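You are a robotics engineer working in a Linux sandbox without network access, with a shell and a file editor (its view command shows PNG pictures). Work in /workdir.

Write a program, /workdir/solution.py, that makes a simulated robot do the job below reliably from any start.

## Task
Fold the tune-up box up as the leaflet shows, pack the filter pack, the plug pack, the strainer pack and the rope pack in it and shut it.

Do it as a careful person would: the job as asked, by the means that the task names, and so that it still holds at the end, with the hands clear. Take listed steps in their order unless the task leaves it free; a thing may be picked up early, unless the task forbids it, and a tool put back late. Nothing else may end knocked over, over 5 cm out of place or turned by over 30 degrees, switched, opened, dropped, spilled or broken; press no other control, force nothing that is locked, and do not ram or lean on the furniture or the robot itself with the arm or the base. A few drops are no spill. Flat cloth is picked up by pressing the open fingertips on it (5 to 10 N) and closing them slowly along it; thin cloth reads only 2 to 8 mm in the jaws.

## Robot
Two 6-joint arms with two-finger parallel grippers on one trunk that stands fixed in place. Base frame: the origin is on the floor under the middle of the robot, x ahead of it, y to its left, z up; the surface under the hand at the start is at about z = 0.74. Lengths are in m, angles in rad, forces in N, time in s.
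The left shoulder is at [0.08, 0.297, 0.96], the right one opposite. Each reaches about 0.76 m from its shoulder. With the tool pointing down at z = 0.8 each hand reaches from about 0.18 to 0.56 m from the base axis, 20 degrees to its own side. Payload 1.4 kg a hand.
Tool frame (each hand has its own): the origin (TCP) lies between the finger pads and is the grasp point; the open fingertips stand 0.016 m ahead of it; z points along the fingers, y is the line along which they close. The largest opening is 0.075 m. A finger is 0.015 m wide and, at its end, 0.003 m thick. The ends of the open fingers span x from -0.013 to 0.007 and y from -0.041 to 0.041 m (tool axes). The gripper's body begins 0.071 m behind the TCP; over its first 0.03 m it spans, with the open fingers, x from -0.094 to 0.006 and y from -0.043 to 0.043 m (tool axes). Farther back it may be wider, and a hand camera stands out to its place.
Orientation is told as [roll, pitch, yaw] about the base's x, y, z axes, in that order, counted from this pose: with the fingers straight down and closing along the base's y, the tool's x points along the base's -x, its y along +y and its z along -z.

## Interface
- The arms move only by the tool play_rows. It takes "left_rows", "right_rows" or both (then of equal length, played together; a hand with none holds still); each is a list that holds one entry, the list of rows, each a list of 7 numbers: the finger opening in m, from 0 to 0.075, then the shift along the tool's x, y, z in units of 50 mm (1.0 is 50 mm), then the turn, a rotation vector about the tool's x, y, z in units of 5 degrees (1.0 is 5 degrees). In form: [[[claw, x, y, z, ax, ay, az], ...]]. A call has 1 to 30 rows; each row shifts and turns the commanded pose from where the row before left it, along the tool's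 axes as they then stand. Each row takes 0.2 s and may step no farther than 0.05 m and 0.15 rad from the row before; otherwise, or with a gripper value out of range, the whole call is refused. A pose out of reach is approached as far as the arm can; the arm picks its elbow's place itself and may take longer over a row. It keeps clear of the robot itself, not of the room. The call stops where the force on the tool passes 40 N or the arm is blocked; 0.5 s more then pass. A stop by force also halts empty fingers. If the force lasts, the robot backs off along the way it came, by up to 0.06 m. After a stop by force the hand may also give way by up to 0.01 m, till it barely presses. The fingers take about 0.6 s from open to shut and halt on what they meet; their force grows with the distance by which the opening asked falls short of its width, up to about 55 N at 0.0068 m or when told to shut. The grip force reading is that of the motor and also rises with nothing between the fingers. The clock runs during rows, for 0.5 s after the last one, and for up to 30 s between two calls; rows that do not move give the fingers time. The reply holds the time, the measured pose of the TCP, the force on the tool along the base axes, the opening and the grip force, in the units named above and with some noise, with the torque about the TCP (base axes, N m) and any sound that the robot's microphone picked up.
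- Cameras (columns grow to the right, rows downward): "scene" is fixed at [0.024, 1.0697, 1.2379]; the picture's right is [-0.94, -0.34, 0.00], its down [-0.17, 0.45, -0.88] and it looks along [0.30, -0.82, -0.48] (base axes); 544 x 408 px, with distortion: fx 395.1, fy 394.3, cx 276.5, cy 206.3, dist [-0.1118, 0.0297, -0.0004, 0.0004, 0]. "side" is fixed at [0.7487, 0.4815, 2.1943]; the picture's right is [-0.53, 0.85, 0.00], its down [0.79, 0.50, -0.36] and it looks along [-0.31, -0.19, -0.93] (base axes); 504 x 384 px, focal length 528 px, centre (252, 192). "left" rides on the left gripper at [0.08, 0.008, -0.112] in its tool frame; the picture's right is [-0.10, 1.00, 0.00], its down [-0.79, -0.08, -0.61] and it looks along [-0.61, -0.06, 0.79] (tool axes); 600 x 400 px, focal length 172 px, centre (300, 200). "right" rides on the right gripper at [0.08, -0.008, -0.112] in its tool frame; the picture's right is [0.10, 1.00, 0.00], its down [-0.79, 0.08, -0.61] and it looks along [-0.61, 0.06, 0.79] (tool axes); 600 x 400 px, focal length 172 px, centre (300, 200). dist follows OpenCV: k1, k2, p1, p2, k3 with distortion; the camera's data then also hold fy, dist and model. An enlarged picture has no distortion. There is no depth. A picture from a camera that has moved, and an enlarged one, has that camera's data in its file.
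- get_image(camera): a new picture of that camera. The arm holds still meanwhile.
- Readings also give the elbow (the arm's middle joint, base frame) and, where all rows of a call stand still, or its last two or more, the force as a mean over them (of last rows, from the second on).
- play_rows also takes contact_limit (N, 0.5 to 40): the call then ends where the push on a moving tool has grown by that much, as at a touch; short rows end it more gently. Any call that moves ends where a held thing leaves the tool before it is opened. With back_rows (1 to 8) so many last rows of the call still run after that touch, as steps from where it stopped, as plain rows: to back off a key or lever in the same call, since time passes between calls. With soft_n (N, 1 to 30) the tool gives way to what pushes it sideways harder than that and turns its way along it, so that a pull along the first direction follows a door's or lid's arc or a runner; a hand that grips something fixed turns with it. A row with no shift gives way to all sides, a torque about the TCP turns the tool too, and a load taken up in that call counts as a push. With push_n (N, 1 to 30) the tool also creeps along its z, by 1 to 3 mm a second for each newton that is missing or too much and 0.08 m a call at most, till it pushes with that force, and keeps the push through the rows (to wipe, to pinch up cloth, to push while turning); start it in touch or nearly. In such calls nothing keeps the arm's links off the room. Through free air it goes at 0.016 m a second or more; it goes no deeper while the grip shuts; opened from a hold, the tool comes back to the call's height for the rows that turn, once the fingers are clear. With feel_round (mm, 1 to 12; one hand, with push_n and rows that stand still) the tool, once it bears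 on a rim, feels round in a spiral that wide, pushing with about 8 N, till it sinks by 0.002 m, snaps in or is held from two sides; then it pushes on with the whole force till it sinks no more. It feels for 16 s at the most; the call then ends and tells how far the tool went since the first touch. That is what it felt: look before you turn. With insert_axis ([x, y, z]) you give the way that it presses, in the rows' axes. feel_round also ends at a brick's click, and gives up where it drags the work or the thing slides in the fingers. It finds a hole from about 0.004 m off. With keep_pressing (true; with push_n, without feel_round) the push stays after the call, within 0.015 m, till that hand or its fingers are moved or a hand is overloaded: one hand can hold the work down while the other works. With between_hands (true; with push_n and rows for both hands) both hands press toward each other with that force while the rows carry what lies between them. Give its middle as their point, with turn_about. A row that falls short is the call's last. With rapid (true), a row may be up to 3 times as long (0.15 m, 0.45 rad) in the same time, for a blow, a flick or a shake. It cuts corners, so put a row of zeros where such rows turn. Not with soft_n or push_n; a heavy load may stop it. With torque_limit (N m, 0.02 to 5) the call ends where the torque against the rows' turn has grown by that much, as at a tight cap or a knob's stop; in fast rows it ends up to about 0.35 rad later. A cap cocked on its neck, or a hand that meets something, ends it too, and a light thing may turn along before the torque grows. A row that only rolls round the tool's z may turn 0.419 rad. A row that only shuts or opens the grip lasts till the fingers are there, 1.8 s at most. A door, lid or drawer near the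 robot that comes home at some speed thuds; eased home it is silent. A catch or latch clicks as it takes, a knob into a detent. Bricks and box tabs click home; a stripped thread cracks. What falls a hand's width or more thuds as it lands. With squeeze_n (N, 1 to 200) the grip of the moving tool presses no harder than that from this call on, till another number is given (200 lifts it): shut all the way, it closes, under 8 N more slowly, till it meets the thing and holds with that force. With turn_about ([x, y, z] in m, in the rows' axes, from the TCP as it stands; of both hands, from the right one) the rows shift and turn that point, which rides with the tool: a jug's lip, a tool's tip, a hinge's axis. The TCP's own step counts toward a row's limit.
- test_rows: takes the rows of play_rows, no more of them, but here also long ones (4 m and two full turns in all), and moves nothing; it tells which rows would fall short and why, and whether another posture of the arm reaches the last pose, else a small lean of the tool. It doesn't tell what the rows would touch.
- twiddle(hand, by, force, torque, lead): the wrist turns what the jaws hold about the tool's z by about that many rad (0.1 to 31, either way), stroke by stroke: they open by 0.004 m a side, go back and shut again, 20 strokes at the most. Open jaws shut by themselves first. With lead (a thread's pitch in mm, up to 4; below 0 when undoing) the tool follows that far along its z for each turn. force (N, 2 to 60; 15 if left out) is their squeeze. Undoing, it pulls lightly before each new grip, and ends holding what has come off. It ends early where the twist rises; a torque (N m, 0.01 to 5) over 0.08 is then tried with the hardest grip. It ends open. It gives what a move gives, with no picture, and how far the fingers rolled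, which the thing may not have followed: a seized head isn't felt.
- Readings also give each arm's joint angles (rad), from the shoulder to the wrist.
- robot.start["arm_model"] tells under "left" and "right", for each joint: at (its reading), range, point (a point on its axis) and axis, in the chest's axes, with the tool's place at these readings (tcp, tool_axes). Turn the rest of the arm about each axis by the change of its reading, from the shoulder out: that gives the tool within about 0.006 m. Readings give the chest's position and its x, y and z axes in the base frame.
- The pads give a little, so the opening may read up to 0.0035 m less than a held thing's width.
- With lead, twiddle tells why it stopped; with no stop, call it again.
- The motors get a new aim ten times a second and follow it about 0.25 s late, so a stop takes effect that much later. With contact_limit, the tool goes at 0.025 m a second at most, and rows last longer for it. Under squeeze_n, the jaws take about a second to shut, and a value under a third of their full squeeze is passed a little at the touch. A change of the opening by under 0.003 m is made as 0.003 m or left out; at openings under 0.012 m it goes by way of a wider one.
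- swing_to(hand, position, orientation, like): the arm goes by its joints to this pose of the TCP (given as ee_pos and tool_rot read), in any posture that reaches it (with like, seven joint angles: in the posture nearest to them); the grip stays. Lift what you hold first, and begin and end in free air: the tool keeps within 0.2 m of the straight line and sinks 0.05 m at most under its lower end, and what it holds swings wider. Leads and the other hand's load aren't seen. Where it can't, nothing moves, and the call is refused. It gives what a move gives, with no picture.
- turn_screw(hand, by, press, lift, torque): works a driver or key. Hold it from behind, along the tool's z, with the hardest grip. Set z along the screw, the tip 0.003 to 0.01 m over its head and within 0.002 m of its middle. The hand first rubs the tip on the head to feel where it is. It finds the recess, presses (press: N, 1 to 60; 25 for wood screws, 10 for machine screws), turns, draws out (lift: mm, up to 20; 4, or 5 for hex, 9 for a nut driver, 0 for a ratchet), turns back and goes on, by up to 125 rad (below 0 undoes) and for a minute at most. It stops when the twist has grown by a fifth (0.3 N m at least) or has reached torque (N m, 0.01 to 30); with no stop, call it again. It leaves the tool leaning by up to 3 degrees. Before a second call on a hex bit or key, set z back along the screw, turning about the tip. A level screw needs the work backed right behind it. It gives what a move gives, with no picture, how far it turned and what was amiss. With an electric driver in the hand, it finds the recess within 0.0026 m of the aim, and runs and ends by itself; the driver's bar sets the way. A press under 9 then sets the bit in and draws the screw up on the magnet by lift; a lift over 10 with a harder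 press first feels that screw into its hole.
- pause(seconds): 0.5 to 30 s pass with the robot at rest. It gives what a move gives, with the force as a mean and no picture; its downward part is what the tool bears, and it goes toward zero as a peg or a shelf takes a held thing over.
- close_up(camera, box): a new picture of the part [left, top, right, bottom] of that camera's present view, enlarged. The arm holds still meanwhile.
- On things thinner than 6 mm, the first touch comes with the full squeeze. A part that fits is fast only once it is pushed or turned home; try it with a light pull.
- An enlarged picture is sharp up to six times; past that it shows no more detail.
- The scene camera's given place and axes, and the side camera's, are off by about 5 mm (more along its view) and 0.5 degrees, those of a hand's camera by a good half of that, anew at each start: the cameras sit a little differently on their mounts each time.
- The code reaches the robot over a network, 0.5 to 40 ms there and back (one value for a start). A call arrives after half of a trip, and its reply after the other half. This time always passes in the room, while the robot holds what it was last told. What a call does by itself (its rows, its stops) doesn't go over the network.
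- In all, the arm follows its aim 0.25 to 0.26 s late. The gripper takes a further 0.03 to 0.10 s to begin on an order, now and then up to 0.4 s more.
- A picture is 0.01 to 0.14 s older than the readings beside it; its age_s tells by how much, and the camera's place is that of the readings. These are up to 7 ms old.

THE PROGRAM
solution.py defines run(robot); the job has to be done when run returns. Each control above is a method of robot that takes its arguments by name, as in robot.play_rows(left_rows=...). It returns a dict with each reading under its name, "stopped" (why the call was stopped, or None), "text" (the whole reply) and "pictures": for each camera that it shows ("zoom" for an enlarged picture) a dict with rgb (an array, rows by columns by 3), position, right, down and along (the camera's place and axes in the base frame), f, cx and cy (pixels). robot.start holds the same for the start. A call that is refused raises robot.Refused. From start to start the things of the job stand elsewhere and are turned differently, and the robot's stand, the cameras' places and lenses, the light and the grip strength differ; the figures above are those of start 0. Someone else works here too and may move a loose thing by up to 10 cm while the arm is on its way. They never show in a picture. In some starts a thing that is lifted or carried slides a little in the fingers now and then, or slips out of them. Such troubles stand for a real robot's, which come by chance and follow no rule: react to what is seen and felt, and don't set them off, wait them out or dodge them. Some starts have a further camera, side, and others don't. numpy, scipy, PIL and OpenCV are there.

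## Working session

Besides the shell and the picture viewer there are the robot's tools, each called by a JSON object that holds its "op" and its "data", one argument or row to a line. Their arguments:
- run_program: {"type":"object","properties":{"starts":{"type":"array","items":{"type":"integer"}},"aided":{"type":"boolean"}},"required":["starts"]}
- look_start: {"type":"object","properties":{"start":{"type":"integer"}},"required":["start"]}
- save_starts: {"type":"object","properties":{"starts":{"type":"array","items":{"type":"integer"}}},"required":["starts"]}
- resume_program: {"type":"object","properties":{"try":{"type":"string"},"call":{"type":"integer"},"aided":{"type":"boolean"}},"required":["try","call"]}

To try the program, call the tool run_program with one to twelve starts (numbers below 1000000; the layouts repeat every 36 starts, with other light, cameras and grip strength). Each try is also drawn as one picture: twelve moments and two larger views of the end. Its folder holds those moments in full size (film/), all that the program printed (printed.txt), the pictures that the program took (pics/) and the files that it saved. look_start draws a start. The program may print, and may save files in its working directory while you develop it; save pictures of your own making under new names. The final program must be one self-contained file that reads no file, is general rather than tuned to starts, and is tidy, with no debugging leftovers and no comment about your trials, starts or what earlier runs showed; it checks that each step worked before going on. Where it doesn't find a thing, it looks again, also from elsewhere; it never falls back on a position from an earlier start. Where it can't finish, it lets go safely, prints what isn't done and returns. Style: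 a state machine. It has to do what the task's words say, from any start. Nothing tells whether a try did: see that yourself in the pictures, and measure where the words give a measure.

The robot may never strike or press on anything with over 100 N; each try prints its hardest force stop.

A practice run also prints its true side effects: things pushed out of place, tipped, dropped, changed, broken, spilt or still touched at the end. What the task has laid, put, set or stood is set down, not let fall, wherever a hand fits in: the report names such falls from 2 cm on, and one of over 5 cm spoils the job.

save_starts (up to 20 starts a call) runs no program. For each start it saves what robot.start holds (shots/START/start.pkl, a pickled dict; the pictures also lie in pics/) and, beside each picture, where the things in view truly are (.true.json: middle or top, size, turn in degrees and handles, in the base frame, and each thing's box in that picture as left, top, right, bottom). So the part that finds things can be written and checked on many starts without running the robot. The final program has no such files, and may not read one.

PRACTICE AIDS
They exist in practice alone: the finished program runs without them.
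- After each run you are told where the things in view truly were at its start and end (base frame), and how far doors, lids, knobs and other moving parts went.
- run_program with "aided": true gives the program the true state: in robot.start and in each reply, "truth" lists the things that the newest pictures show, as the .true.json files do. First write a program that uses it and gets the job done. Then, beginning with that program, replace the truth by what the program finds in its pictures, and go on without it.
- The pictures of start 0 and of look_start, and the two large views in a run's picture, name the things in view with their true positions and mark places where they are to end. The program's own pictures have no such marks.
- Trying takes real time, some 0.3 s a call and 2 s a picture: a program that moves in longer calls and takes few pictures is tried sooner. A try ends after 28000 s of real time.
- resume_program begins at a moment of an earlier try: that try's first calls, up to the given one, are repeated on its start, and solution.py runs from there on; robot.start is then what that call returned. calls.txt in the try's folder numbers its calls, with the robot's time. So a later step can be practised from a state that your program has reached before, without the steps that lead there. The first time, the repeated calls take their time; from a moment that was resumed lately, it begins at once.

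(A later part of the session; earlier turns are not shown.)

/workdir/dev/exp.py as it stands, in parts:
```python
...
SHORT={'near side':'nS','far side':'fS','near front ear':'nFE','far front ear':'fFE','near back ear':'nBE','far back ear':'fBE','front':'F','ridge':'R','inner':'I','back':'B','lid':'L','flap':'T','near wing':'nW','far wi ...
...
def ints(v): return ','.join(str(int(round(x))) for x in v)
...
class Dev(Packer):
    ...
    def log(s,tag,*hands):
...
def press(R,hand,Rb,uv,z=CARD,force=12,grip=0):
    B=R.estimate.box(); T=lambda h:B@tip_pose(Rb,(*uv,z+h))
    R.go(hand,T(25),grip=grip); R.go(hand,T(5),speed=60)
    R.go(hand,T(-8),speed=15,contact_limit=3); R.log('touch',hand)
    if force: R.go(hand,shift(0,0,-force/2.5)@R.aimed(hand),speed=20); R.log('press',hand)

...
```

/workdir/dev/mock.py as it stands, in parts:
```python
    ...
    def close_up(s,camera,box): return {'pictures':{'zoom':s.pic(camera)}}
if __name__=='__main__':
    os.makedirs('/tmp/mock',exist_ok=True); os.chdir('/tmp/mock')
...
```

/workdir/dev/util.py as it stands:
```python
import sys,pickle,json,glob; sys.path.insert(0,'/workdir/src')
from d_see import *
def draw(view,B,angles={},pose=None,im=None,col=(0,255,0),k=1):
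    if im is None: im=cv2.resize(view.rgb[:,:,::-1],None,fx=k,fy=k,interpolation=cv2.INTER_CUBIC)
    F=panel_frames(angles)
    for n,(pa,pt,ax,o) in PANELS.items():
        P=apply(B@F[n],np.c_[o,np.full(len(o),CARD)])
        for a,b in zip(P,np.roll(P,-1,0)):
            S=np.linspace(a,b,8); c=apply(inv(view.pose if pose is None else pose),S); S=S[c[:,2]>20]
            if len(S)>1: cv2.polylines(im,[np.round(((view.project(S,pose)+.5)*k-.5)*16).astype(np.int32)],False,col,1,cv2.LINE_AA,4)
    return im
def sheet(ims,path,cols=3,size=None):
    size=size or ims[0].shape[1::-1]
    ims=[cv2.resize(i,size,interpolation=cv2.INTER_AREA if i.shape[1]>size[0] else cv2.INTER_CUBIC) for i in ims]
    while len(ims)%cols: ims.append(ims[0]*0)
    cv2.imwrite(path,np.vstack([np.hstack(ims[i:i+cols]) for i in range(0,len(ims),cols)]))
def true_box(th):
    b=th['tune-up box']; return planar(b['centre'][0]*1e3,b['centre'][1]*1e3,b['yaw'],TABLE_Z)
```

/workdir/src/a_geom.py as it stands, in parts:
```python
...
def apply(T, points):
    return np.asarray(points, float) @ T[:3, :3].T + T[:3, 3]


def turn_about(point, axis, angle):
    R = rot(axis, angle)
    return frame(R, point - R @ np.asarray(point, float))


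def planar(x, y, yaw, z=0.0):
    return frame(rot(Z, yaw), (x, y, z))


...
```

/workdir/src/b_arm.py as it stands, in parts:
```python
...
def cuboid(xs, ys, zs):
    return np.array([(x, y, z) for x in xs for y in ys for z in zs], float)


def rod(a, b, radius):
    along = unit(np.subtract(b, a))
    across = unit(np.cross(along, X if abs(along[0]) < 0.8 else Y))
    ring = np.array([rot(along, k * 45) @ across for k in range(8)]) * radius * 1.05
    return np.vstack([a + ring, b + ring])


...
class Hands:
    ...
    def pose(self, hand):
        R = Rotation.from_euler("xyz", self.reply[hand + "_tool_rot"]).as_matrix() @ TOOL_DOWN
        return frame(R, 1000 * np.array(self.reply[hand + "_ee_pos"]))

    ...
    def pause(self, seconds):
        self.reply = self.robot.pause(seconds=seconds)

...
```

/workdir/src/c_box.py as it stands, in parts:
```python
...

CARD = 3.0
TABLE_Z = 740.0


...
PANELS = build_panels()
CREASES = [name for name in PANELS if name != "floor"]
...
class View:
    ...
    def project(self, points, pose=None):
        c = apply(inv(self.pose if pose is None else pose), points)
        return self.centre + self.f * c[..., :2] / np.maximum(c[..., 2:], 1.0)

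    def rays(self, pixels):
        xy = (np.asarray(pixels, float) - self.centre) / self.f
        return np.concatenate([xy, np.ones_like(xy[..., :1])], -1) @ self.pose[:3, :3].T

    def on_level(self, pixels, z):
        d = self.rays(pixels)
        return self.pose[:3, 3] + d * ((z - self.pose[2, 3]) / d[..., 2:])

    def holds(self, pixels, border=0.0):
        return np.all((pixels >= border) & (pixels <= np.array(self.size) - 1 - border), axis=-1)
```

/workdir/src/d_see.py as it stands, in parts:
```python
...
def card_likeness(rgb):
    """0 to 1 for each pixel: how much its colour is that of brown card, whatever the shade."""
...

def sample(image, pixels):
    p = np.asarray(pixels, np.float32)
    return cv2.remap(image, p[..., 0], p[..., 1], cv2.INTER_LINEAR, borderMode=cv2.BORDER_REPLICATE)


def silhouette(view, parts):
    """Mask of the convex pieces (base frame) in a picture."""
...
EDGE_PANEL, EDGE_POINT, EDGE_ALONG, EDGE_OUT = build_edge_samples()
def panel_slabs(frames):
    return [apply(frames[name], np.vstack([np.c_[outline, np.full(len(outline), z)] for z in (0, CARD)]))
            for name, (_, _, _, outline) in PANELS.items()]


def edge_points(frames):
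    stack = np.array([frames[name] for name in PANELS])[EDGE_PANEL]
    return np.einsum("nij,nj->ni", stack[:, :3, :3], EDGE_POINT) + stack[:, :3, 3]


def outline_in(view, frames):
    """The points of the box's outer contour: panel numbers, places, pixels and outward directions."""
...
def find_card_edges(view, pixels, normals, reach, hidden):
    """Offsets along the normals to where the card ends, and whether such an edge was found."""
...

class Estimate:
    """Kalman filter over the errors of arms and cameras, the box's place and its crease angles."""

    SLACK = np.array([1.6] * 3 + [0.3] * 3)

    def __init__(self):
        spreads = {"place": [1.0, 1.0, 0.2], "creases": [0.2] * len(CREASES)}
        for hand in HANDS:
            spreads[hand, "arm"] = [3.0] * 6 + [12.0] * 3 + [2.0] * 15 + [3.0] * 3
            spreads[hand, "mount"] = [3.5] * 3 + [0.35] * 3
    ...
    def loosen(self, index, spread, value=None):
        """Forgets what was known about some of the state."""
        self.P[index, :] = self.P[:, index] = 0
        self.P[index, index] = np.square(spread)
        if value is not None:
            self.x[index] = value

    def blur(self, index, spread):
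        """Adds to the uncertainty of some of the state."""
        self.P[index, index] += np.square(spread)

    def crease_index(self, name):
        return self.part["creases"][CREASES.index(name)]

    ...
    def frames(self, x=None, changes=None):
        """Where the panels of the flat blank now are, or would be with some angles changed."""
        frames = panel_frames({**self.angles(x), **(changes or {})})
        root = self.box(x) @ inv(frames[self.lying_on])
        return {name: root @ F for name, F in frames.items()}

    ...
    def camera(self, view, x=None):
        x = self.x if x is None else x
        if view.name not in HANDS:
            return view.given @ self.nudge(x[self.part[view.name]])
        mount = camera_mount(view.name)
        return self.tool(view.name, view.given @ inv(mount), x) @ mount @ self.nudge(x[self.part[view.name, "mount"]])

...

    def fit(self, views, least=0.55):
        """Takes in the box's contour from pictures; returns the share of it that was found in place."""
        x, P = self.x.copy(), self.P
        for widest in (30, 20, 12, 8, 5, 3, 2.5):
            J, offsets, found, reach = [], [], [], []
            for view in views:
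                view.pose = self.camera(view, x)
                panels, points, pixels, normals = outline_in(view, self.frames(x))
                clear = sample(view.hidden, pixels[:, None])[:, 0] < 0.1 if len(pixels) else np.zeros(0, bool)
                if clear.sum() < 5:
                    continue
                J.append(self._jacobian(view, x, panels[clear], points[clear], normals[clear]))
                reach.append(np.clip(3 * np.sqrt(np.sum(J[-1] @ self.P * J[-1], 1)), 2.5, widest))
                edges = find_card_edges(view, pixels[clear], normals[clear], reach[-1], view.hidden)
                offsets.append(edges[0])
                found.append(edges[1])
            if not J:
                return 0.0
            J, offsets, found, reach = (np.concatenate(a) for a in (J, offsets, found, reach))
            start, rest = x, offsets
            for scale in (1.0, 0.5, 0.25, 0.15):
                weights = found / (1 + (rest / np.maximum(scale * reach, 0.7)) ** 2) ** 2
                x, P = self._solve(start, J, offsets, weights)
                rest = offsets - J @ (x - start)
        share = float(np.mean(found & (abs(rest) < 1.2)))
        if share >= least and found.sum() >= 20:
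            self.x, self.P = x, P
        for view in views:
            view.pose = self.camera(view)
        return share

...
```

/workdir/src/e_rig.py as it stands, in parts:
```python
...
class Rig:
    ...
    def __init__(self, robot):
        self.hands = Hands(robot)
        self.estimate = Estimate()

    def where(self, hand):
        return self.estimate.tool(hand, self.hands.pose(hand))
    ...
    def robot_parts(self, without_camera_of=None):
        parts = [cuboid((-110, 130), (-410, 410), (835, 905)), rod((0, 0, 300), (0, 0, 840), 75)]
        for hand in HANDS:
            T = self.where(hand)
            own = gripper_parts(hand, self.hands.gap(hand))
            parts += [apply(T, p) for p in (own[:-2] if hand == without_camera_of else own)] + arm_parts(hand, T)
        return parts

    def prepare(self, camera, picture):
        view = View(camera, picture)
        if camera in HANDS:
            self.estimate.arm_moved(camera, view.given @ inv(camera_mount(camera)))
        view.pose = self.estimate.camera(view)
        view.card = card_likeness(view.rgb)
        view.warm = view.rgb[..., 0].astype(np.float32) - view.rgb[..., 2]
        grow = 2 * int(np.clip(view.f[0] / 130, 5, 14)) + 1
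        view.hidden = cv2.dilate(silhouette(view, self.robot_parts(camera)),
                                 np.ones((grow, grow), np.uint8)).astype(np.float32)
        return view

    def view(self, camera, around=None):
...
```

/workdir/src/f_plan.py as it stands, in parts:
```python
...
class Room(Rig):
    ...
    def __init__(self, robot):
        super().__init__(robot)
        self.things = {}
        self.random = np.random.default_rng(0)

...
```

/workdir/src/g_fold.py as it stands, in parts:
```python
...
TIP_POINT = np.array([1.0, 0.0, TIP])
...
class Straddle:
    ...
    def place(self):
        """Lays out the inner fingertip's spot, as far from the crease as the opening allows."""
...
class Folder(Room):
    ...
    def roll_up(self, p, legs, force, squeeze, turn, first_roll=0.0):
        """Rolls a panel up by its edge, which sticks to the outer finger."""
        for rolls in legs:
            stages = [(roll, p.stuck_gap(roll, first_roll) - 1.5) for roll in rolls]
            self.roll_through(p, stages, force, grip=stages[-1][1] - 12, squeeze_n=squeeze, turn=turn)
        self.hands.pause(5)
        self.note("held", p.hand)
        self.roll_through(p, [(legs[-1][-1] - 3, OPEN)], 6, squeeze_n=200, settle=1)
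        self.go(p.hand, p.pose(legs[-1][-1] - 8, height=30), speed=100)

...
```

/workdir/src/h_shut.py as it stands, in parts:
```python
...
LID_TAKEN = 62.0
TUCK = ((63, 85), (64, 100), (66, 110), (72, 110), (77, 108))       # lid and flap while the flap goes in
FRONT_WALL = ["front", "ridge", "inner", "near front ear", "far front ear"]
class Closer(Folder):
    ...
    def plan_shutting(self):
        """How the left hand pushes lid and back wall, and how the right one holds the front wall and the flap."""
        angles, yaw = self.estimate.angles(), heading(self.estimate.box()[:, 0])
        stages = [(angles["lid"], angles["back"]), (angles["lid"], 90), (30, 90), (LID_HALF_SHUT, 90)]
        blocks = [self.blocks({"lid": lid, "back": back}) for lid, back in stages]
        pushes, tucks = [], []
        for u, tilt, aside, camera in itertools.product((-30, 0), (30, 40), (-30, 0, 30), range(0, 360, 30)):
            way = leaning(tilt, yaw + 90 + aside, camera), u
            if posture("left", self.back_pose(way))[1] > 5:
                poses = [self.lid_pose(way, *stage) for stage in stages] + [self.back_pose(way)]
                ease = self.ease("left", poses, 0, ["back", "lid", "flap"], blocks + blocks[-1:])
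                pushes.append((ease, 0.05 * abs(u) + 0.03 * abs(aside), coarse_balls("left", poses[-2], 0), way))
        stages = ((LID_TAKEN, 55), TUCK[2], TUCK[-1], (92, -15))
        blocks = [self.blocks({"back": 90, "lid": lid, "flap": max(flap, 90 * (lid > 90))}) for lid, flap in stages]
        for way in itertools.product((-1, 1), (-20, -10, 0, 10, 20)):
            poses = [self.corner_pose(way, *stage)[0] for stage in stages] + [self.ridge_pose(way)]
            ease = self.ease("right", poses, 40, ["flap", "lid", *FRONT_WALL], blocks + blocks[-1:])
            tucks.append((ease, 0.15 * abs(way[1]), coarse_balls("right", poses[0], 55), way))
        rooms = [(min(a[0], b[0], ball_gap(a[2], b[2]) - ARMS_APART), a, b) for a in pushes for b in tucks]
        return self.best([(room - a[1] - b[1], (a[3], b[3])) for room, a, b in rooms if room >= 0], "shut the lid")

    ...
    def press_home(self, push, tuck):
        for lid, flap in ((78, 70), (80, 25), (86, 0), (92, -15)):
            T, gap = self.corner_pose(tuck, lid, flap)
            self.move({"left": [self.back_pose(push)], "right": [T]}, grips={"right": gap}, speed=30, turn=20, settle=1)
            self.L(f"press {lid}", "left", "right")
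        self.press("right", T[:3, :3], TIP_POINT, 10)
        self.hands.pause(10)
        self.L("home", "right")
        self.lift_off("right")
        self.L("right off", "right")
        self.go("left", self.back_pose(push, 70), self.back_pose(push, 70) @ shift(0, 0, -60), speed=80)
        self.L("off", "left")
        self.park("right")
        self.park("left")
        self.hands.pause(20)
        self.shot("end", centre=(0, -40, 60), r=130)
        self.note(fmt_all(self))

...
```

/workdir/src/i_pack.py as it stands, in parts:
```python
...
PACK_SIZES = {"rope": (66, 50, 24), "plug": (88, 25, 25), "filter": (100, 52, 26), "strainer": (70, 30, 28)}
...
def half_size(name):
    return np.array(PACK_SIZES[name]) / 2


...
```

View /workdir/view/a.png

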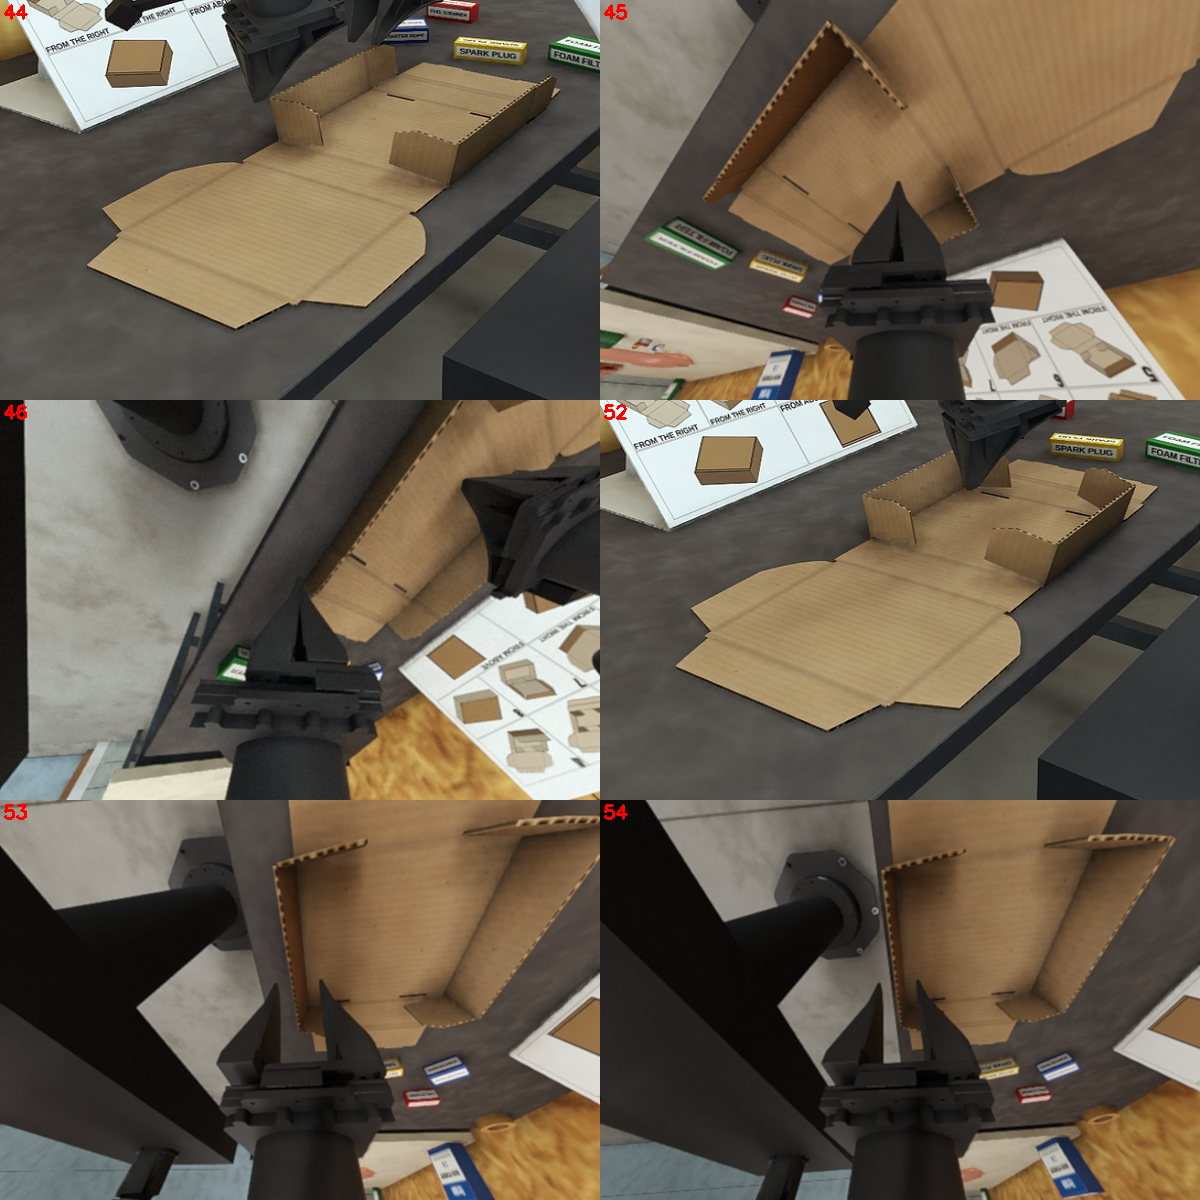

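```bash
cd /workdir; python3 - <<'E'
s=open('src/h_shut.py').read()
s=s.replace("((78, 70), (80, 25), (86, 0), (92, -15))","((78, 70), (80, 25), (86, 0), (91, -15))").replace("(92, -15))","(91, -15))")
s=s.replace("TUCK = ((63, 85), (64, 100), (66, 110), (72, 110), (77, 108)) ","TUCK = ((63, 85), (64, 102), (66, 113), (72, 113), (77, 110)) ")
s=s.replace('''        self.press("right", T[:3, :3], TIP_POINT, 10)
        self.hands.pause(10)
''','''        self.hands.pause(5)
''')
open('src/h_shut.py','w').write(s)

s=open('src/d_see.py').read()
s=s.replace('''class Estimate:
''','''def edge_pairs(view, frames, depths):
    """Pairs of points just inside and just outside the box's contour."""
    R = np.array([frames[name][:3, :3] for name in PANELS])[EDGE_PANEL]
    middle, out = edge_points(frames), np.einsum("nij,nj->ni", R, EDGE_OUT)
    middle, out = np.tile(middle[::2], (len(depths), 1)), np.vstack([depth * out[::2] for depth in depths])
    box, beyond = silhouette(view, panel_slabs(frames)).astype(np.float32), view.project(middle + out)
    keep = (sample(box, beyond[:, None])[:, 0] < 0.1) & view.holds(beyond)
    return (middle - out)[keep], (middle + out)[keep]


def best_shift(views, frames, pivot, spans, steps, depths):
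    """The move (x, y, yaw) on the table that puts most card inside the box's contour and least outside."""
    xs, ys, yaws = (step * np.arange(-math.ceil(span / step), math.ceil(span / step) + 1) for span, step in zip(spans, steps))
    shifts = cuboid(xs, ys, (0,))
    scores = np.zeros((len(yaws), len(shifts)))
    for view in views:
        pairs = edge_pairs(view, frames, depths)
        for row, yaw in zip(scores, yaws if len(pairs[0]) else ()):
            pixels = [view.project(apply(turn_about(pivot, Z, yaw), points) + shifts[:, None]) for points in pairs]
            clear = np.all([view.holds(p) & (sample(view.hidden, p) < 0.1) for p in pixels], axis=0)
            row += np.sum(clear * (sample(view.card, pixels[0]) - sample(view.card, pixels[1]) - 0.3), axis=1)
    scores -= 0.05 * (np.linalg.norm(shifts, axis=1) + 3 * np.abs(yaws)[:, None])
    i, j = np.unravel_index(scores.argmax(), scores.shape)
    return np.array([*shifts[j, :2], yaws[i]])


def agreement(view, frames, panel):
    """How well the box's silhouette covers card, and how dark a panel's cut edges look, in square millimetres."""
    points = edge_points(frames)[EDGE_PANEL == list(PANELS).index(panel)]
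    scale = np.linalg.norm(frames["floor"][:3, 3] - view.pose[:3, 3]) / view.f[0]
    score = scale ** 2 * np.sum(silhouette(view, panel_slabs(frames)) * (view.card - 0.5) * (1 - view.hidden))
    if "ear" in panel:
        u = np.abs(EDGE_POINT[EDGE_PANEL == list(PANELS).index(panel), :2])
        pixels = view.project(points[(u[:, 0] > 137) & (u[:, 1] > 90)])[:, None]
        score += 100 * np.sum(sample(view.dashes, pixels) * (1 - sample(view.hidden, pixels)) * view.holds(pixels))
    return score


class Estimate:
''')
s=s.replace('''    def fit(self, views, least=0.55):
        """Takes in the box's contour from pictures; returns the share of it that was found in place."""
        x, P = self.x.copy(), self.P
        for widest in (30, 20, 12, 8, 5, 3, 2.5):
''','''    def search(self, views, span, turn):
        """Looks for the box round its last place, first coarsely, then finely; returns the state with that place."""
        x, index = self.x.copy(), self.part["place"]
        for spans, steps, depths in (((span, span, turn), (12, 12, 5), (9, 20)), ((9, 9, 4), (3, 3, 1.3), (4, 8))):
            x[index] += best_shift(views, self.frames(x), self.box(x)[:3, 3], spans, steps, depths)
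        self.blur(index, x[index] - self.x[index])
        return x

    def scan(self, views, x, crease):
        """Tries a crease at all angles, and enters the one that agrees best with the pictures."""
        index = [self.crease_index(name) for name in ((crease, "inner") if crease == "ridge" else (crease,))]
        angles = np.arange(0, 111, 3.0)
        scores = []
        for angle in angles:
            x[index] = angle / len(index)
            scores.append(sum(agreement(view, self.frames(x), crease) for view in views))
        x[index] = angles[np.argmax(scores)] / len(index)
        self.loosen(index, 5.0, x[index])

    def fit(self, views, x=None, least=0.55):
        """Takes in the box's contour from pictures, starting from a guess of the state, if there is one.

        Returns the share of the contour that was found in place."""
        reaches = (30, 20, 12, 8, 5, 3, 2.5) if x is None else (10, 7, 5, 3, 2.5)
        x, P = self.x.copy() if x is None else x, self.P
        for widest in reaches:
''')
open('src/d_see.py','w').write(s)

s=open('src/e_rig.py').read()
s=s.replace('''        self.estimate = Estimate()
''','''        self.estimate = Estimate()
        self.things = {}
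''')
s=s.replace('''        grow = 2 * int(np.clip(view.f[0] / 130, 5, 14)) + 1
        view.hidden = cv2.dilate(silhouette(view, self.robot_parts(camera)),
                                 np.ones((grow, grow), np.uint8)).astype(np.float32)
        return view
''','''        view.dashes = dashes(view.rgb, view.card)
        grow = 2 * int(np.clip(view.f[0] / 130, 5, 14)) + 1
        view.robot = cv2.dilate(silhouette(view, self.robot_parts(camera)), np.ones((grow, grow), np.uint8))
        things = silhouette(view, [apply(F, CORNERS * (half + 5)) for F, half in self.things.values()])
        view.hidden = (view.robot | things).astype(np.float32)
        return view
''')
open('src/e_rig.py','w').write(s)
s=open('src/f_plan.py').read()
s=s.replace("        self.things = {}\n","")
open('src/f_plan.py','w').write(s)
s=open('src/d_see.py').read()
s=s.replace('''def sample(image''','''def dashes(rgb, card):
    """0 to 1 for each pixel: how near it is to small dark specks within card, as on a cut edge."""
    red = np.log(rgb[..., 0].astype(np.float32) + 10)
    specks = cv2.morphologyEx(red, cv2.MORPH_BLACKHAT, np.ones((7, 7), np.uint8))
    within = cv2.morphologyEx(card, cv2.MORPH_CLOSE, np.ones((7, 7), np.uint8))
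    return np.clip(3 * cv2.GaussianBlur(np.clip((specks - 0.2) / 0.3, 0, 1) * within, (0, 0), 2.5), 0, 1)


def sample(image''')
open('src/d_see.py','w').write(s)
s=open('src/b_arm.py').read()
s=s.replace('''def rod(a, b''','''CORNERS = cuboid((-1, 1), (-1, 1), (-1, 1))


def rod(a, b''')
open('src/b_arm.py','w').write(s)
E
cat > dev/track_test.py <<'E'
import sys,glob,pickle,time; sys.path.insert(0,'/workdir/dev')
from exp import *
rng=np.random.default_rng(0)
def load(f):
    d=pickle.load(open(f,'rb')); v=d['view']; v.card=card_likeness(v.rgb); v.dashes=dashes(v.rgb,v.card); return d
TH={n:(planar(*p),half_size(n)) for n,p in dict(filter=(372,-276,173,753),plug=(489,-223,16,752.5),strainer=(621,-353,8,754),rope=(631,-236,-141,752)).items()}
last={}
for r in sys.argv[1:]:
    fs=sorted(glob.glob(f'/workdir/runs/{r}_start21/v*.pkl'))
    for i,f in enumerate(fs):
        d=load(f)
        if d['view'].name=='scene': continue
        views=[d['view']]; E=copy.deepcopy(d['est']); ang=d['ang']
        nx=load(fs[i+1]) if i+1<len(fs) else None
        if nx and nx['view'].name=='scene': views.append(nx['view']); ang=nx['ang']
        for v in views: v.hidden=np.maximum(v.hidden,silhouette(v,[apply(F,CORNERS*(h+5)) for F,h in TH.values()]))
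        ch=[k for k in CREASES if abs(ang.get(k,0)-last.get(k,0))>8 and k not in('inner',)] if last and len(views)>1 else []
        if len(ch)>2: ch=[]
        last=dict(ang)
        for k in CREASES: E.x[E.crease_index(k)]=ang.get(k,0)
        for k in ch: E.x[E.crease_index(k)]=max(0,ang[k]-25)
        E.blur(E.part['creases'],1.0); E.blur(E.part['place'],[2,2,.7]); E.x[E.part['place']]+=rng.normal(size=3)*[8,8,2]*(len(views)>1)
        t=time.time()
        for v in views: v.pose=E.camera(v)
        x=E.search(views,24,8); sc=[]
        for k in ch: E.scan(views,x,k); sc.append(x[E.crease_index(k)])
        sh=E.fit(views,x,0.3); b=d['box']; a=E.angles()
        err=E.x[E.part['place']]-[b['centre'][0]*1e3,b['centre'][1]*1e3,b['yaw']] if b and E.lying_on=='floor' else []
        if ch or sh<.75: print(r,f[-7:-4],len(views),f'{sh:.2f}',ints(err),' '.join(f'{SHORT[k]} {ang[k]:.0f}/{s:.0f}/{a[k]:.0f}' for k,s in zip(ch,sc)),f'{time.time()-t:.1f}s')
E
python3 dev/track_test.py 085 090 091 093
```

```text
085 011 2 0.98 -1,0,0 fS 16/15/16 0.7s
085 014 2 0.99 -2,0,0 fS 27/18/27 1.5s
085 017 2 0.96 -2,0,0 fS 37/30/37 2.2s
085 020 2 0.98 -1,0,0 fS 60/51/59 0.4s
085 023 2 0.98 -2,0,0 fS 81/75/80 0.9sTraceback (most recent call last):
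  File "/workdir/dev/track_test.py", line 26, in <module>
    for k in ch: E.scan(views,x,k); sc.append(x[E.crease_index(k)])
                 ~~~~~~^^^^^^^^^^^
  File "/workdir/src/d_see.py", line 262, in scan
    scores.append(sum(agreement(view, self.frames(x), crease) for view in views))
                  ~~~^^^^^^^^^^^^^^^^^^^^^^^^^^^^^^^^^^^^^^^^^^^^^^^^^^^^^^^^^^^
  File "/workdir/src/d_see.py", line 262, in <genexpr>
    scores.append(sum(agreement(view, self.frames(x), crease) for view in views))
                      ~~~~~~~~~^^^^^^^^^^^^^^^^^^^^^^^^^^^^^^
  File "/workdir/src/d_see.py", line 135, in agreement
    score += 100 * np.sum(sample(view.dashes, pixels) * (1 - sample(view.hidden, pixels)) * view.holds(pixels))
                          ~~~~~~^^^^^^^^^^^^^^^^^^^^^
  File "/workdir/src/d_see.py", line 25, in sample
    return cv2.remap(image, p[..., 0], p[..., 1], cv2.INTER_LINEAR, borderMode=cv2.BORDER_REPLICATE)
           ~~~~~~~~~^^^^^^^^^^^^^^^^^^^^^^^^^^^^^^^^^^^^^^^^^^^^^^^^^^^^^^^^^^^^^^^^^^^^^^^^^^^^^^^^
cv2.error: OpenCV(4.12.0) /io/opencv/modules/imgproc/src/imgwarp.cpp:1703: error: (-215:Assertion failed) !_map1.empty() in function 'remap'
```

```bash
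cd /workdir; sed -i 's/if "ear" in panel:/if panel.endswith(" ear"):/' src/d_see.py; python3 dev/track_test.py 085 090 091 093
```

```text
085 011 2 0.98 -1,0,0 fS 16/15/16 0.5s
085 014 2 0.99 -2,0,0 fS 27/18/27 0.3s
085 017 2 0.96 -2,0,0 fS 37/30/37 0.5s
085 020 2 0.98 -1,0,0 fS 60/51/59 0.9s
085 023 2 0.98 -2,0,0 fS 81/75/80 0.4s
085 026 2 0.98 -1,0,0 nS 27/27/25 0.4s
085 029 2 0.96 -1,0,0 nS 35/30/34 0.9s
085 032 2 0.94 0,0,0 nS 59/54/59 0.4s
085 035 2 0.97 -1,0,0 nS 80/78/80 1.3s
085 038 1 0.52 0,1,0  0.1s
085 039 2 0.98 -1,0,0 nBE 84/87/87 0.4s
085 043 2 0.98 -2,0,0 fBE 85/87/87 0.3s
085 047 2 0.96 -1,0,0 nFE 78/99/98 0.4s
085 051 2 0.98 -1,-1,0 fFE 84/51/51 0.4s
090 012 2 0.93  B 39/9/39 2.1s
090 015 2 0.98  fW 17/12/18 3.2s
090 018 2 0.94  fW 31/30/32 0.6s
090 021 2 0.94  fW 48/45/47 0.4s
090 024 2 0.93  fW 90/90/89 0.4s
090 027 2 0.90  T 15/15/16 0.3s
090 036 2 0.92  T 34/36/34 0.7s
090 039 2 0.93  T 65/60/65 0.5s
090 041 1 0.73   0.2s
090 045 2 0.89  nW 32/27/33 0.5s
090 048 2 0.91  nW 61/63/60 0.4s
090 051 2 0.93  nW 94/102/103 0.4s
091 001 1 0.57   1.3s
091 002 2 0.69 -1,-1,0  0.2s
```

```bash
cd /workdir; cat > dev/overlay.py <<'E'
import sys,glob,pickle; sys.path.insert(0,'/workdir/dev')
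from exp import *
def overlay(v,E,k=1):
    im=v.rgb[:,:,::-1].copy(); im[v.hidden>.5]=im[v.hidden>.5]*.6+np.array([60,0,60]); im=cv2.resize(im,None,fx=k,fy=k,interpolation=cv2.INTER_CUBIC)
    v.pose=E.camera(v); pa,pts,px,n=outline_in(v,E.frames())
    if len(px):
        off,found=find_card_edges(v,px,n,np.full(len(px),2.5),v.hidden); clear=sample(v.hidden,px[:,None])[:,0]<.1
        for p,o,f,c in zip(px,off,found,clear):
            if c: cv2.circle(im,tuple(np.round((p+.5)*k).astype(int)),1,(0,255,0) if f and abs(o)<1.2 else (0,255,255) if f else (0,0,255),-1)
    return im
if __name__=='__main__':
    ims=[]
    for a in sys.argv[1:]:
        r,k=a.split('/'); d=pickle.load(open(glob.glob(f'/workdir/runs/{r}_start*/v{int(k):03d}.pkl')[0],'rb')); v=d['view']; E=d['est']
        for c,x in d['ang'].items(): E.x[E.crease_index(c)]=x
        E.blur(E.part['place'],[3,3,1]); E.blur(E.part['creases'],1.); v.pose=E.camera(v); E.fit([v],E.search([v],24,8),0.2)
        im=cv2.resize(overlay(v,E),(600,400)); cv2.putText(im,a,(3,18),0,.6,(0,0,255),2); ims.append(im)
    sheet(ims,'/workdir/view/a.png',2)
E
python3 dev/overlay.py 085/38 085/47 085/51 091/1 090/51 091/2
```

```text
(no output)
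```

View /workdir/view/a.png

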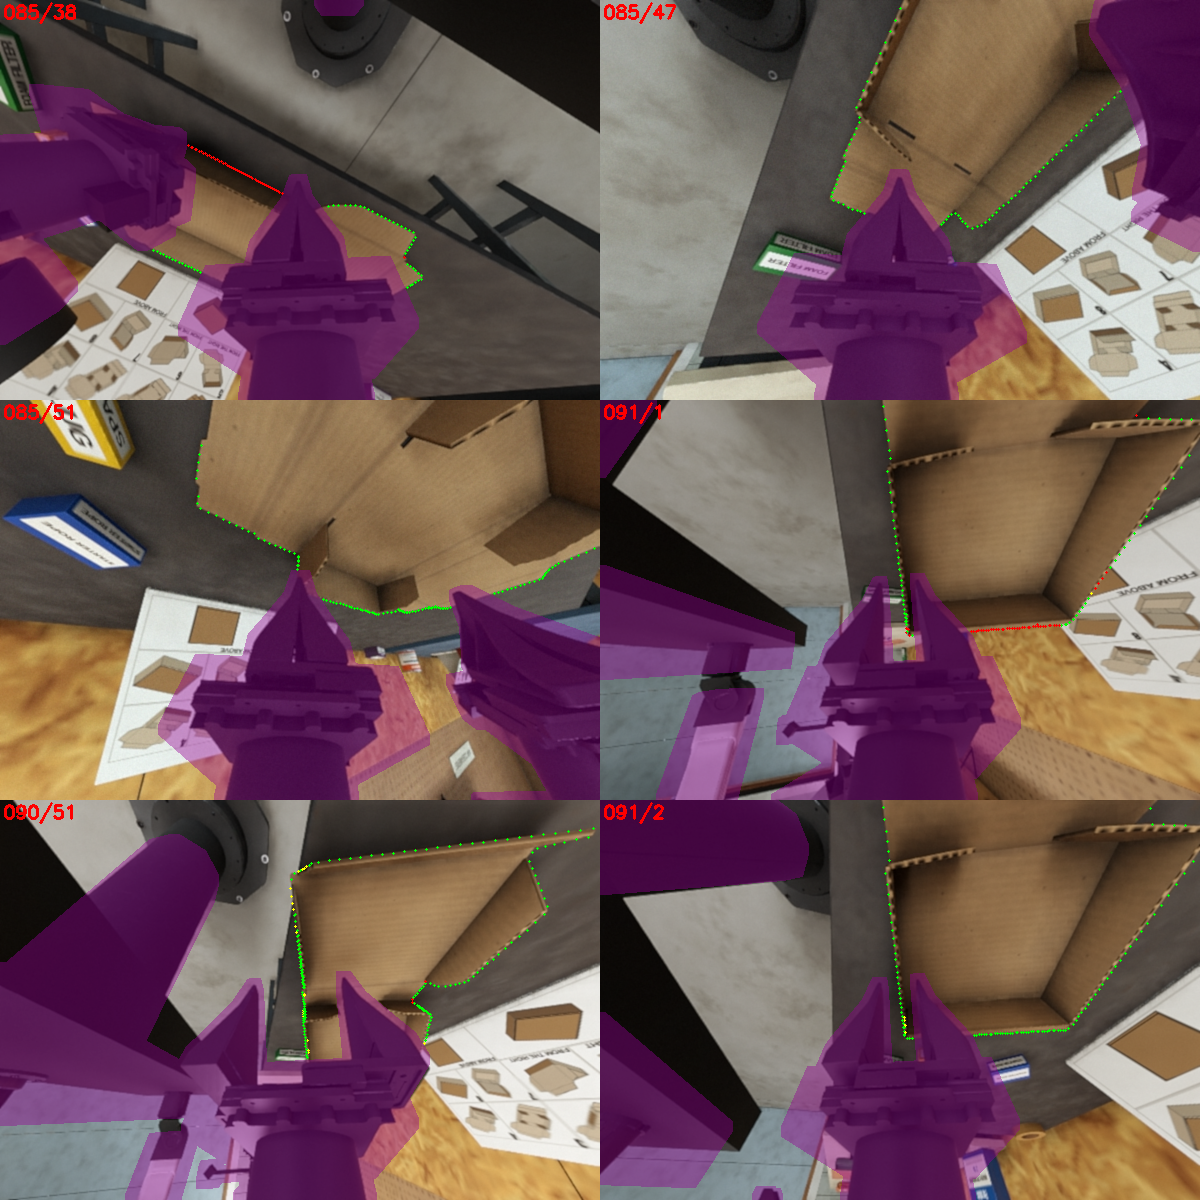

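```bash
cd /workdir; cat > /tmp/t.py <<'E'
import sys,glob,pickle; sys.path.insert(0,'/workdir/dev')
from exp import *
def get(r,k):
    d=pickle.load(open(f'/workdir/runs/{r}_start21/v{k:03d}.pkl','rb')); v=d['view']; E=d['est']
    for c,x in d['ang'].items(): E.x[E.crease_index(c)]=x
    E.blur(E.part['place'],[3,3,1]); E.blur(E.part['creases'],1.); v.pose=E.camera(v); E.fit([v],E.search([v],24,8),0.2); return v,E,d['ang']
v,E,a=get('085',53); F=E.frames()['near side']; s=np.arange(-40,80,1.)
best=[]
for dz in np.arange(-2,5.1,1):
    I=np.log(sample(v.rgb[...,0].astype(np.float32),v.project(apply(F,np.c_[np.full(len(s),-149.7),s,np.full(len(s),dz)]))[None])[0]+10); I-=I.mean()
    Ps=np.arange(4,12,.05); e=[abs(np.mean(I*np.exp(2j*np.pi*s/P))) for P in Ps]; best.append((round(max(e),3),round(Ps[np.argmax(e)],2),dz))
print(max(best))
P=max(best)[1]
def flutes(v,F,ear):
    su,sv=np.sign(PANELS[ear][3][0]); s=np.arange(88,143.,1); u=np.interp(s,(124,143.2),(148,138))
    pts=np.array([np.c_[su*(u+du),sv*s,np.full(len(s),z)] for z in (-1,.25,1.5,2.75,4) for du in (-1.5,0,1.5)])
    px=v.project(apply(F,pts)); I=np.log(sample(v.rgb[...,0].astype(np.float32),px)+10); w=(sample(v.hidden,px)<.1)*v.holds(px)
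    I=np.clip(I-ndimage.uniform_filter1d(I,8,axis=1),-.3,.3)*w
    return np.abs(np.mean(I*np.exp(2j*np.pi*s/P),1)).max()
for ear,ks in (('near back ear',(39,40,41)),('far back ear',(43,44,45)),('near front ear',(47,48,49)),('far front ear',(51,52,53))):
    for k in ks:
        v,E,a=get('085',k); A=np.arange(0,111,3.); sc=np.array([flutes(v,E.frames(changes={ear:x})[ear],ear) for x in A])
        print(ear,k,v.name,a[ear],'->',A[sc.argmax()],'%.3f'%sc.max(),'next %.3f'%sc[abs(A-A[sc.argmax()])>12].max())
E
python3 /tmp/t.py
```

```text
(np.float64(0.119), np.float64(7.65), np.float64(3.0))
near back ear 39 left 84.0 -> 84.0 0.100 next 0.027
near back ear 40 scene 84.0 -> 84.0 0.090 next 0.030
near back ear 41 right 84.0 -> 108.0 0.001 next 0.000
far back ear 43 left 85.1 -> 84.0 0.026 next 0.014
far back ear 44 scene 85.1 -> 84.0 0.116 next 0.028
far back ear 45 left 85.1 -> 84.0 0.087 next 0.025
near front ear 47 right 77.7 -> 78.0 0.116 next 0.032
near front ear 48 scene 77.7 -> 78.0 0.096 next 0.037
near front ear 49 left 77.7 -> 0.0 0.000 next 0.000
far front ear 51 right 83.5 -> 84.0 0.040 next 0.013
far front ear 52 scene 83.5 -> 0.0 0.000 next 0.000
far front ear 53 left 83.5 -> 84.0 0.072 next 0.030
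```

```bash
cd /workdir; python3 - <<'E'
import re
s=open('src/d_see.py').read()
a=s.index('def dashes('); b=s.index('def sample(image'); s=s[:a]+s[b:]
a=s.index('def agreement('); b=s.index('class Estimate:')
s=s[:a]+'''def flutes(view, F, ear):
    """How strongly the pattern of the card's flutes shows where an ear's upper edge would be."""
    su, sv = np.sign(PANELS[ear][3][0])
    v = np.arange(88.0, 143.0)
    u = np.interp(v, (124, 143.2), (148, 138))
    lines = [np.c_[su * (u + du), sv * v, np.full(len(v), z)] for z in np.linspace(-1, 4, 5) for du in (-1.5, 0, 1.5)]
    pixels = view.project(apply(F, np.array(lines)))
    shade = np.log(sample(view.rgb[..., 0].astype(np.float32), pixels) + 10)
    ripple = np.clip(shade - ndimage.uniform_filter1d(shade, 8, axis=1), -0.3, 0.3)
    ripple *= (sample(view.hidden, pixels) < 0.1) * view.holds(pixels)
    return np.abs(np.mean(ripple * np.exp(2j * np.pi * v / FLUTE), 1)).max()


def agreement(view, frames, panel=""):
    """How well the box's silhouette covers card, in square millimetres; an ear also counts by its cut edge."""
    scale = np.linalg.norm(frames["floor"][:3, 3] - view.pose[:3, 3]) / view.f[0]
    score = scale ** 2 * np.sum(silhouette(view, panel_slabs(frames)) * (view.card - 0.5) * (1 - view.hidden))
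    return score + (1e4 * flutes(view, frames[panel], panel) if panel.endswith(" ear") else 0.0)


def is_plain(view, pixels, normals, middle):
    """Whether the contour can be told there: the card is lit, and what lies behind it is the table near by."""
    lit = sample(view.rgb[..., 0].astype(np.float32), (pixels - 3 * normals)[:, None])[:, 0] > 45
    near = np.linalg.norm(view.on_level(pixels, TABLE_Z) - middle, axis=1) < 480
    return lit & near & (view.rays(pixels)[:, 2] < 0)


'''+s[b:]
s=s.replace("J, offsets, found, reach = [], [], [], []","J, offsets, found, reach, plain = [], [], [], [], []")
s=s.replace("""                found.append(edges[1])
""","""                found.append(edges[1])
                plain.append(edges[1] | is_plain(view, pixels[clear], normals[clear], self.box(x)[:3, 3]))
""")
s=s.replace("J, offsets, found, reach = (np.concatenate(a) for a in (J, offsets, found, reach))","J, offsets, found, reach, plain = (np.concatenate(a) for a in (J, offsets, found, reach, plain))")
s=s.replace("""        share = float(np.mean(found & (abs(rest) < 1.2)))
        if share >= least and found.sum() >= 20:
""","""        share = np.sum(found & (abs(rest) < 1.2)) / max(plain.sum(), 30)
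        if share >= least:
""")
open('src/d_see.py','w').write(s)
s=open('src/c_box.py').read()
s=s.replace("CARD = 3.0\n","CARD = 3.0\nFLUTE = 7.65\n")
open('src/c_box.py','w').write(s)
s=open('src/e_rig.py').read()
s=s.replace("        view.dashes = dashes(view.rgb, view.card)\n","")
open('src/e_rig.py','w').write(s)
E
sed -i 's/ v.dashes=dashes(v.rgb,v.card);//' dev/track_test.py; python3 dev/track_test.py 085 090 091 093 | grep -v -E " [fn]S | T | fW "
python3 - <<'E'
import sys,pickle; sys.path.insert(0,'/workdir/dev')
from exp import *
ims=[]
for k in (5,14,26):
    s=pickle.load(open(f'/workdir/shots/{k}/start.pkl','rb'))
    for c in ('scene','left','right'): ims.append(cv2.resize(s['pictures'][c]['rgb'][:,:,::-1],(450,310)))
sheet(ims,'/workdir/view/a.png',3)
E
ls shots/5 shots/5/* | head -20; python3 -c "
import json,glob
f=sorted(glob.glob('/workdir/shots/5/pics/*scene*.true.json'))[0]
for t in json.load(open(f)):
    if 'tune-up box ' not in t['name']: print(t)
"
```

```text
085 039 2 0.98 -1,0,0 nBE 84/84/84 0.9s
085 043 2 0.97 -2,0,0 fBE 85/84/84 0.4s
085 047 2 0.98 -1,0,0 nFE 78/78/79 1.4s
085 051 2 0.98 -1,-1,0 fFE 84/78/78 0.4s
090 012 2 0.98  B 39/9/39 0.4s
090 045 2 0.91  nW 32/27/33 0.6s
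090 048 2 0.92  nW 61/63/60 1.3s
090 051 2 0.93  nW 94/102/103 0.4s
shots/5/start.pkl

shots/5:
pics
start.pkl

shots/5/pics:
000_left.json
000_left.png
000_left.true.json
000_right.json
000_right.png
000_right.true.json
000_scene.json
000_scene.png
000_scene.true.json
000_side.json
000_side.png
000_side.true.jsonTraceback (most recent call last):
  File "<string>", line 5, in <module>
    if 'tune-up box ' not in t['name']: print(t)
                             ~^^^^^^^^
TypeError: string indices must be integers, not 'str'
```

View /workdir/view/a.png

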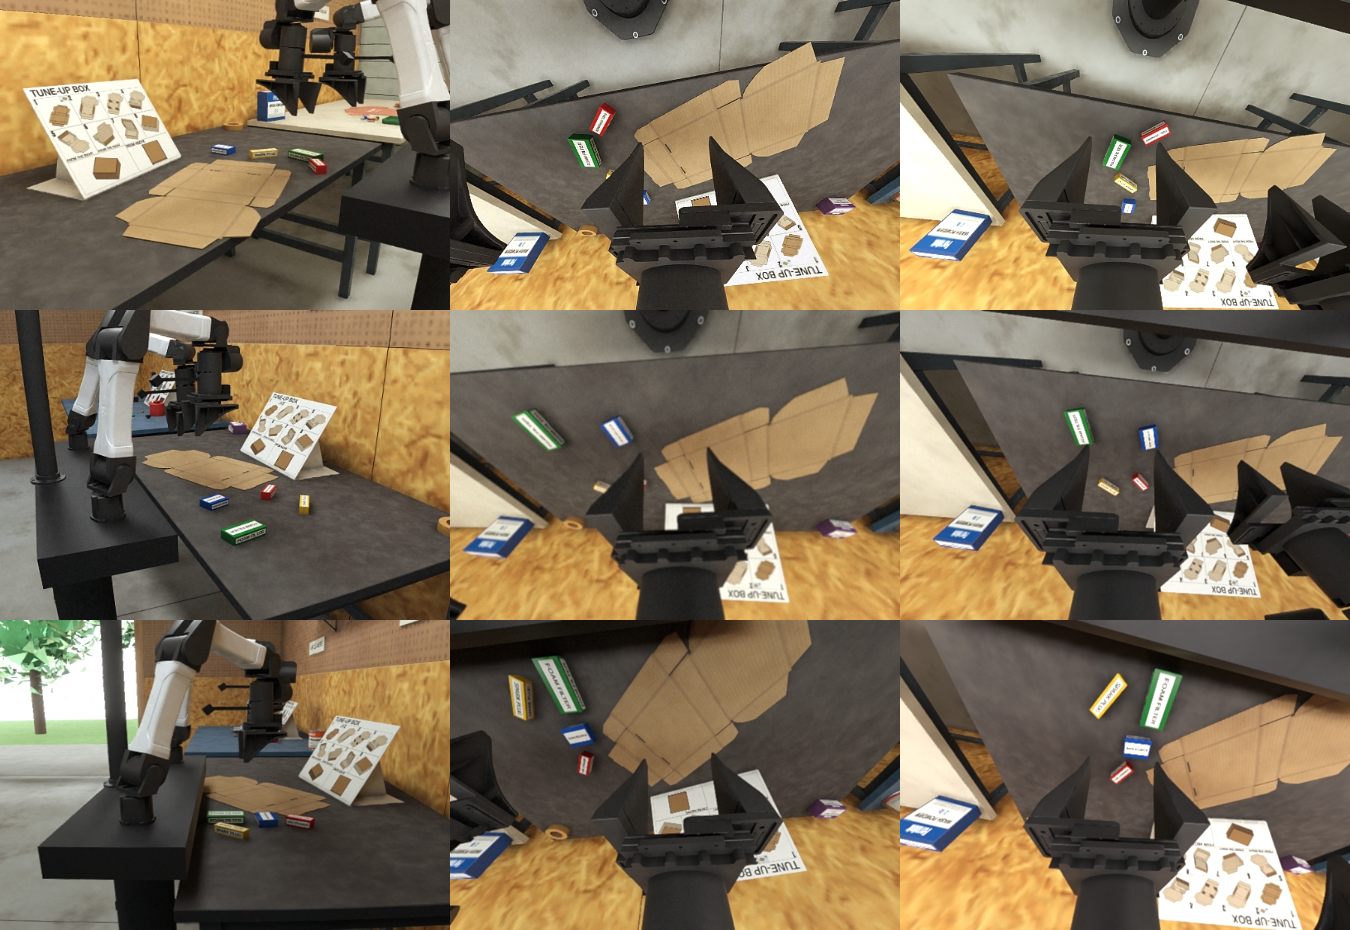

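```bash
cd /workdir; cat > /tmp/t.py <<'E'
import sys,pickle,json; sys.path.insert(0,'/workdir/dev')
from exp import *
j=json.load(open('/workdir/shots/5/pics/000_scene.true.json')); print(type(j),list(j)[:5])
th=j[[k for k in j if isinstance(j[k],list)][0]]
for t in th:
    if 'tune-up box ' not in t['name']: print(t)
ims=[]
for k in range(0,36,3):
    s=pickle.load(open(f'/workdir/shots/{k}/start.pkl','rb')); j=json.load(open(f'/workdir/shots/{k}/pics/000_right.true.json')); th=j[[q for q in j if isinstance(j[q],list)][0]]
    for n in PACK_SIZES:
        t=[t for t in th if t['name']==n+' pack']
        if not t: ims.append(np.zeros((100,100,3),np.uint8)); continue
        b=[v for kk,v in t[0].items() if 'box' in kk or 'pic' in kk][0]; c=(int((b[0]+b[2])/2),int((b[1]+b[3])/2))
        ims.append(cv2.resize(cv2.getRectSubPix(s['pictures']['right']['rgb'][:,:,::-1].copy(),(90,90),c),(100,100)))
sheet(ims,'/workdir/view/a.png',12)
E
python3 /tmp/t.py
```

```text
<class 'dict'> ['time_s', 'things']
{'name': 'tune-up box', 'centre': [0.534, 0.224, 0.741], 'size': [0.193, 0.173, 0.003], 'yaw': 19.0, 'tilt': 0, 'foot_top_z': [0.74, 0.743], 'box': [212, 223, 326, 260]}
{'name': 'filter pack', 'centre': [0.471, -0.102, 0.753], 'size': [0.1, 0.052, 0.026], 'yaw': 166.0, 'tilt': 0, 'foot_top_z': [0.74, 0.766], 'box': [347, 195, 391, 214]}
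{'name': 'plug pack', 'centre': [0.592, -0.051, 0.752], 'size': [0.088, 0.025, 0.025], 'yaw': -124.0, 'tilt': 0, 'foot_top_z': [0.74, 0.765], 'box': [302, 195, 335, 209]}
{'name': 'strainer pack', 'centre': [0.389, -0.009, 0.754], 'size': [0.07, 0.03, 0.028], 'yaw': -49.0, 'tilt': 0, 'foot_top_z': [0.74, 0.768], 'box': [373, 209, 395, 230]}
{'name': 'rope pack', 'centre': [0.728, -0.018, 0.752], 'size': [0.066, 0.05, 0.024], 'yaw': 1.0, 'tilt': 0, 'foot_top_z': [0.74, 0.764], 'box': [255, 190, 285, 205]}Traceback (most recent call last):
  File "/tmp/t.py", line 13, in <module>
    b=[v for kk,v in t[0].items() if 'box' in kk or 'pic' in kk][0]; c=(int((b[0]+b[2])/2),int((b[1]+b[3])/2))
      ~~~~~~~~~~~~~~~~~~~~~~~~~~~~~~~~~~~~~~~~~~~~~~~~~~~~~~~~~~^^^
IndexError: list index out of range
```

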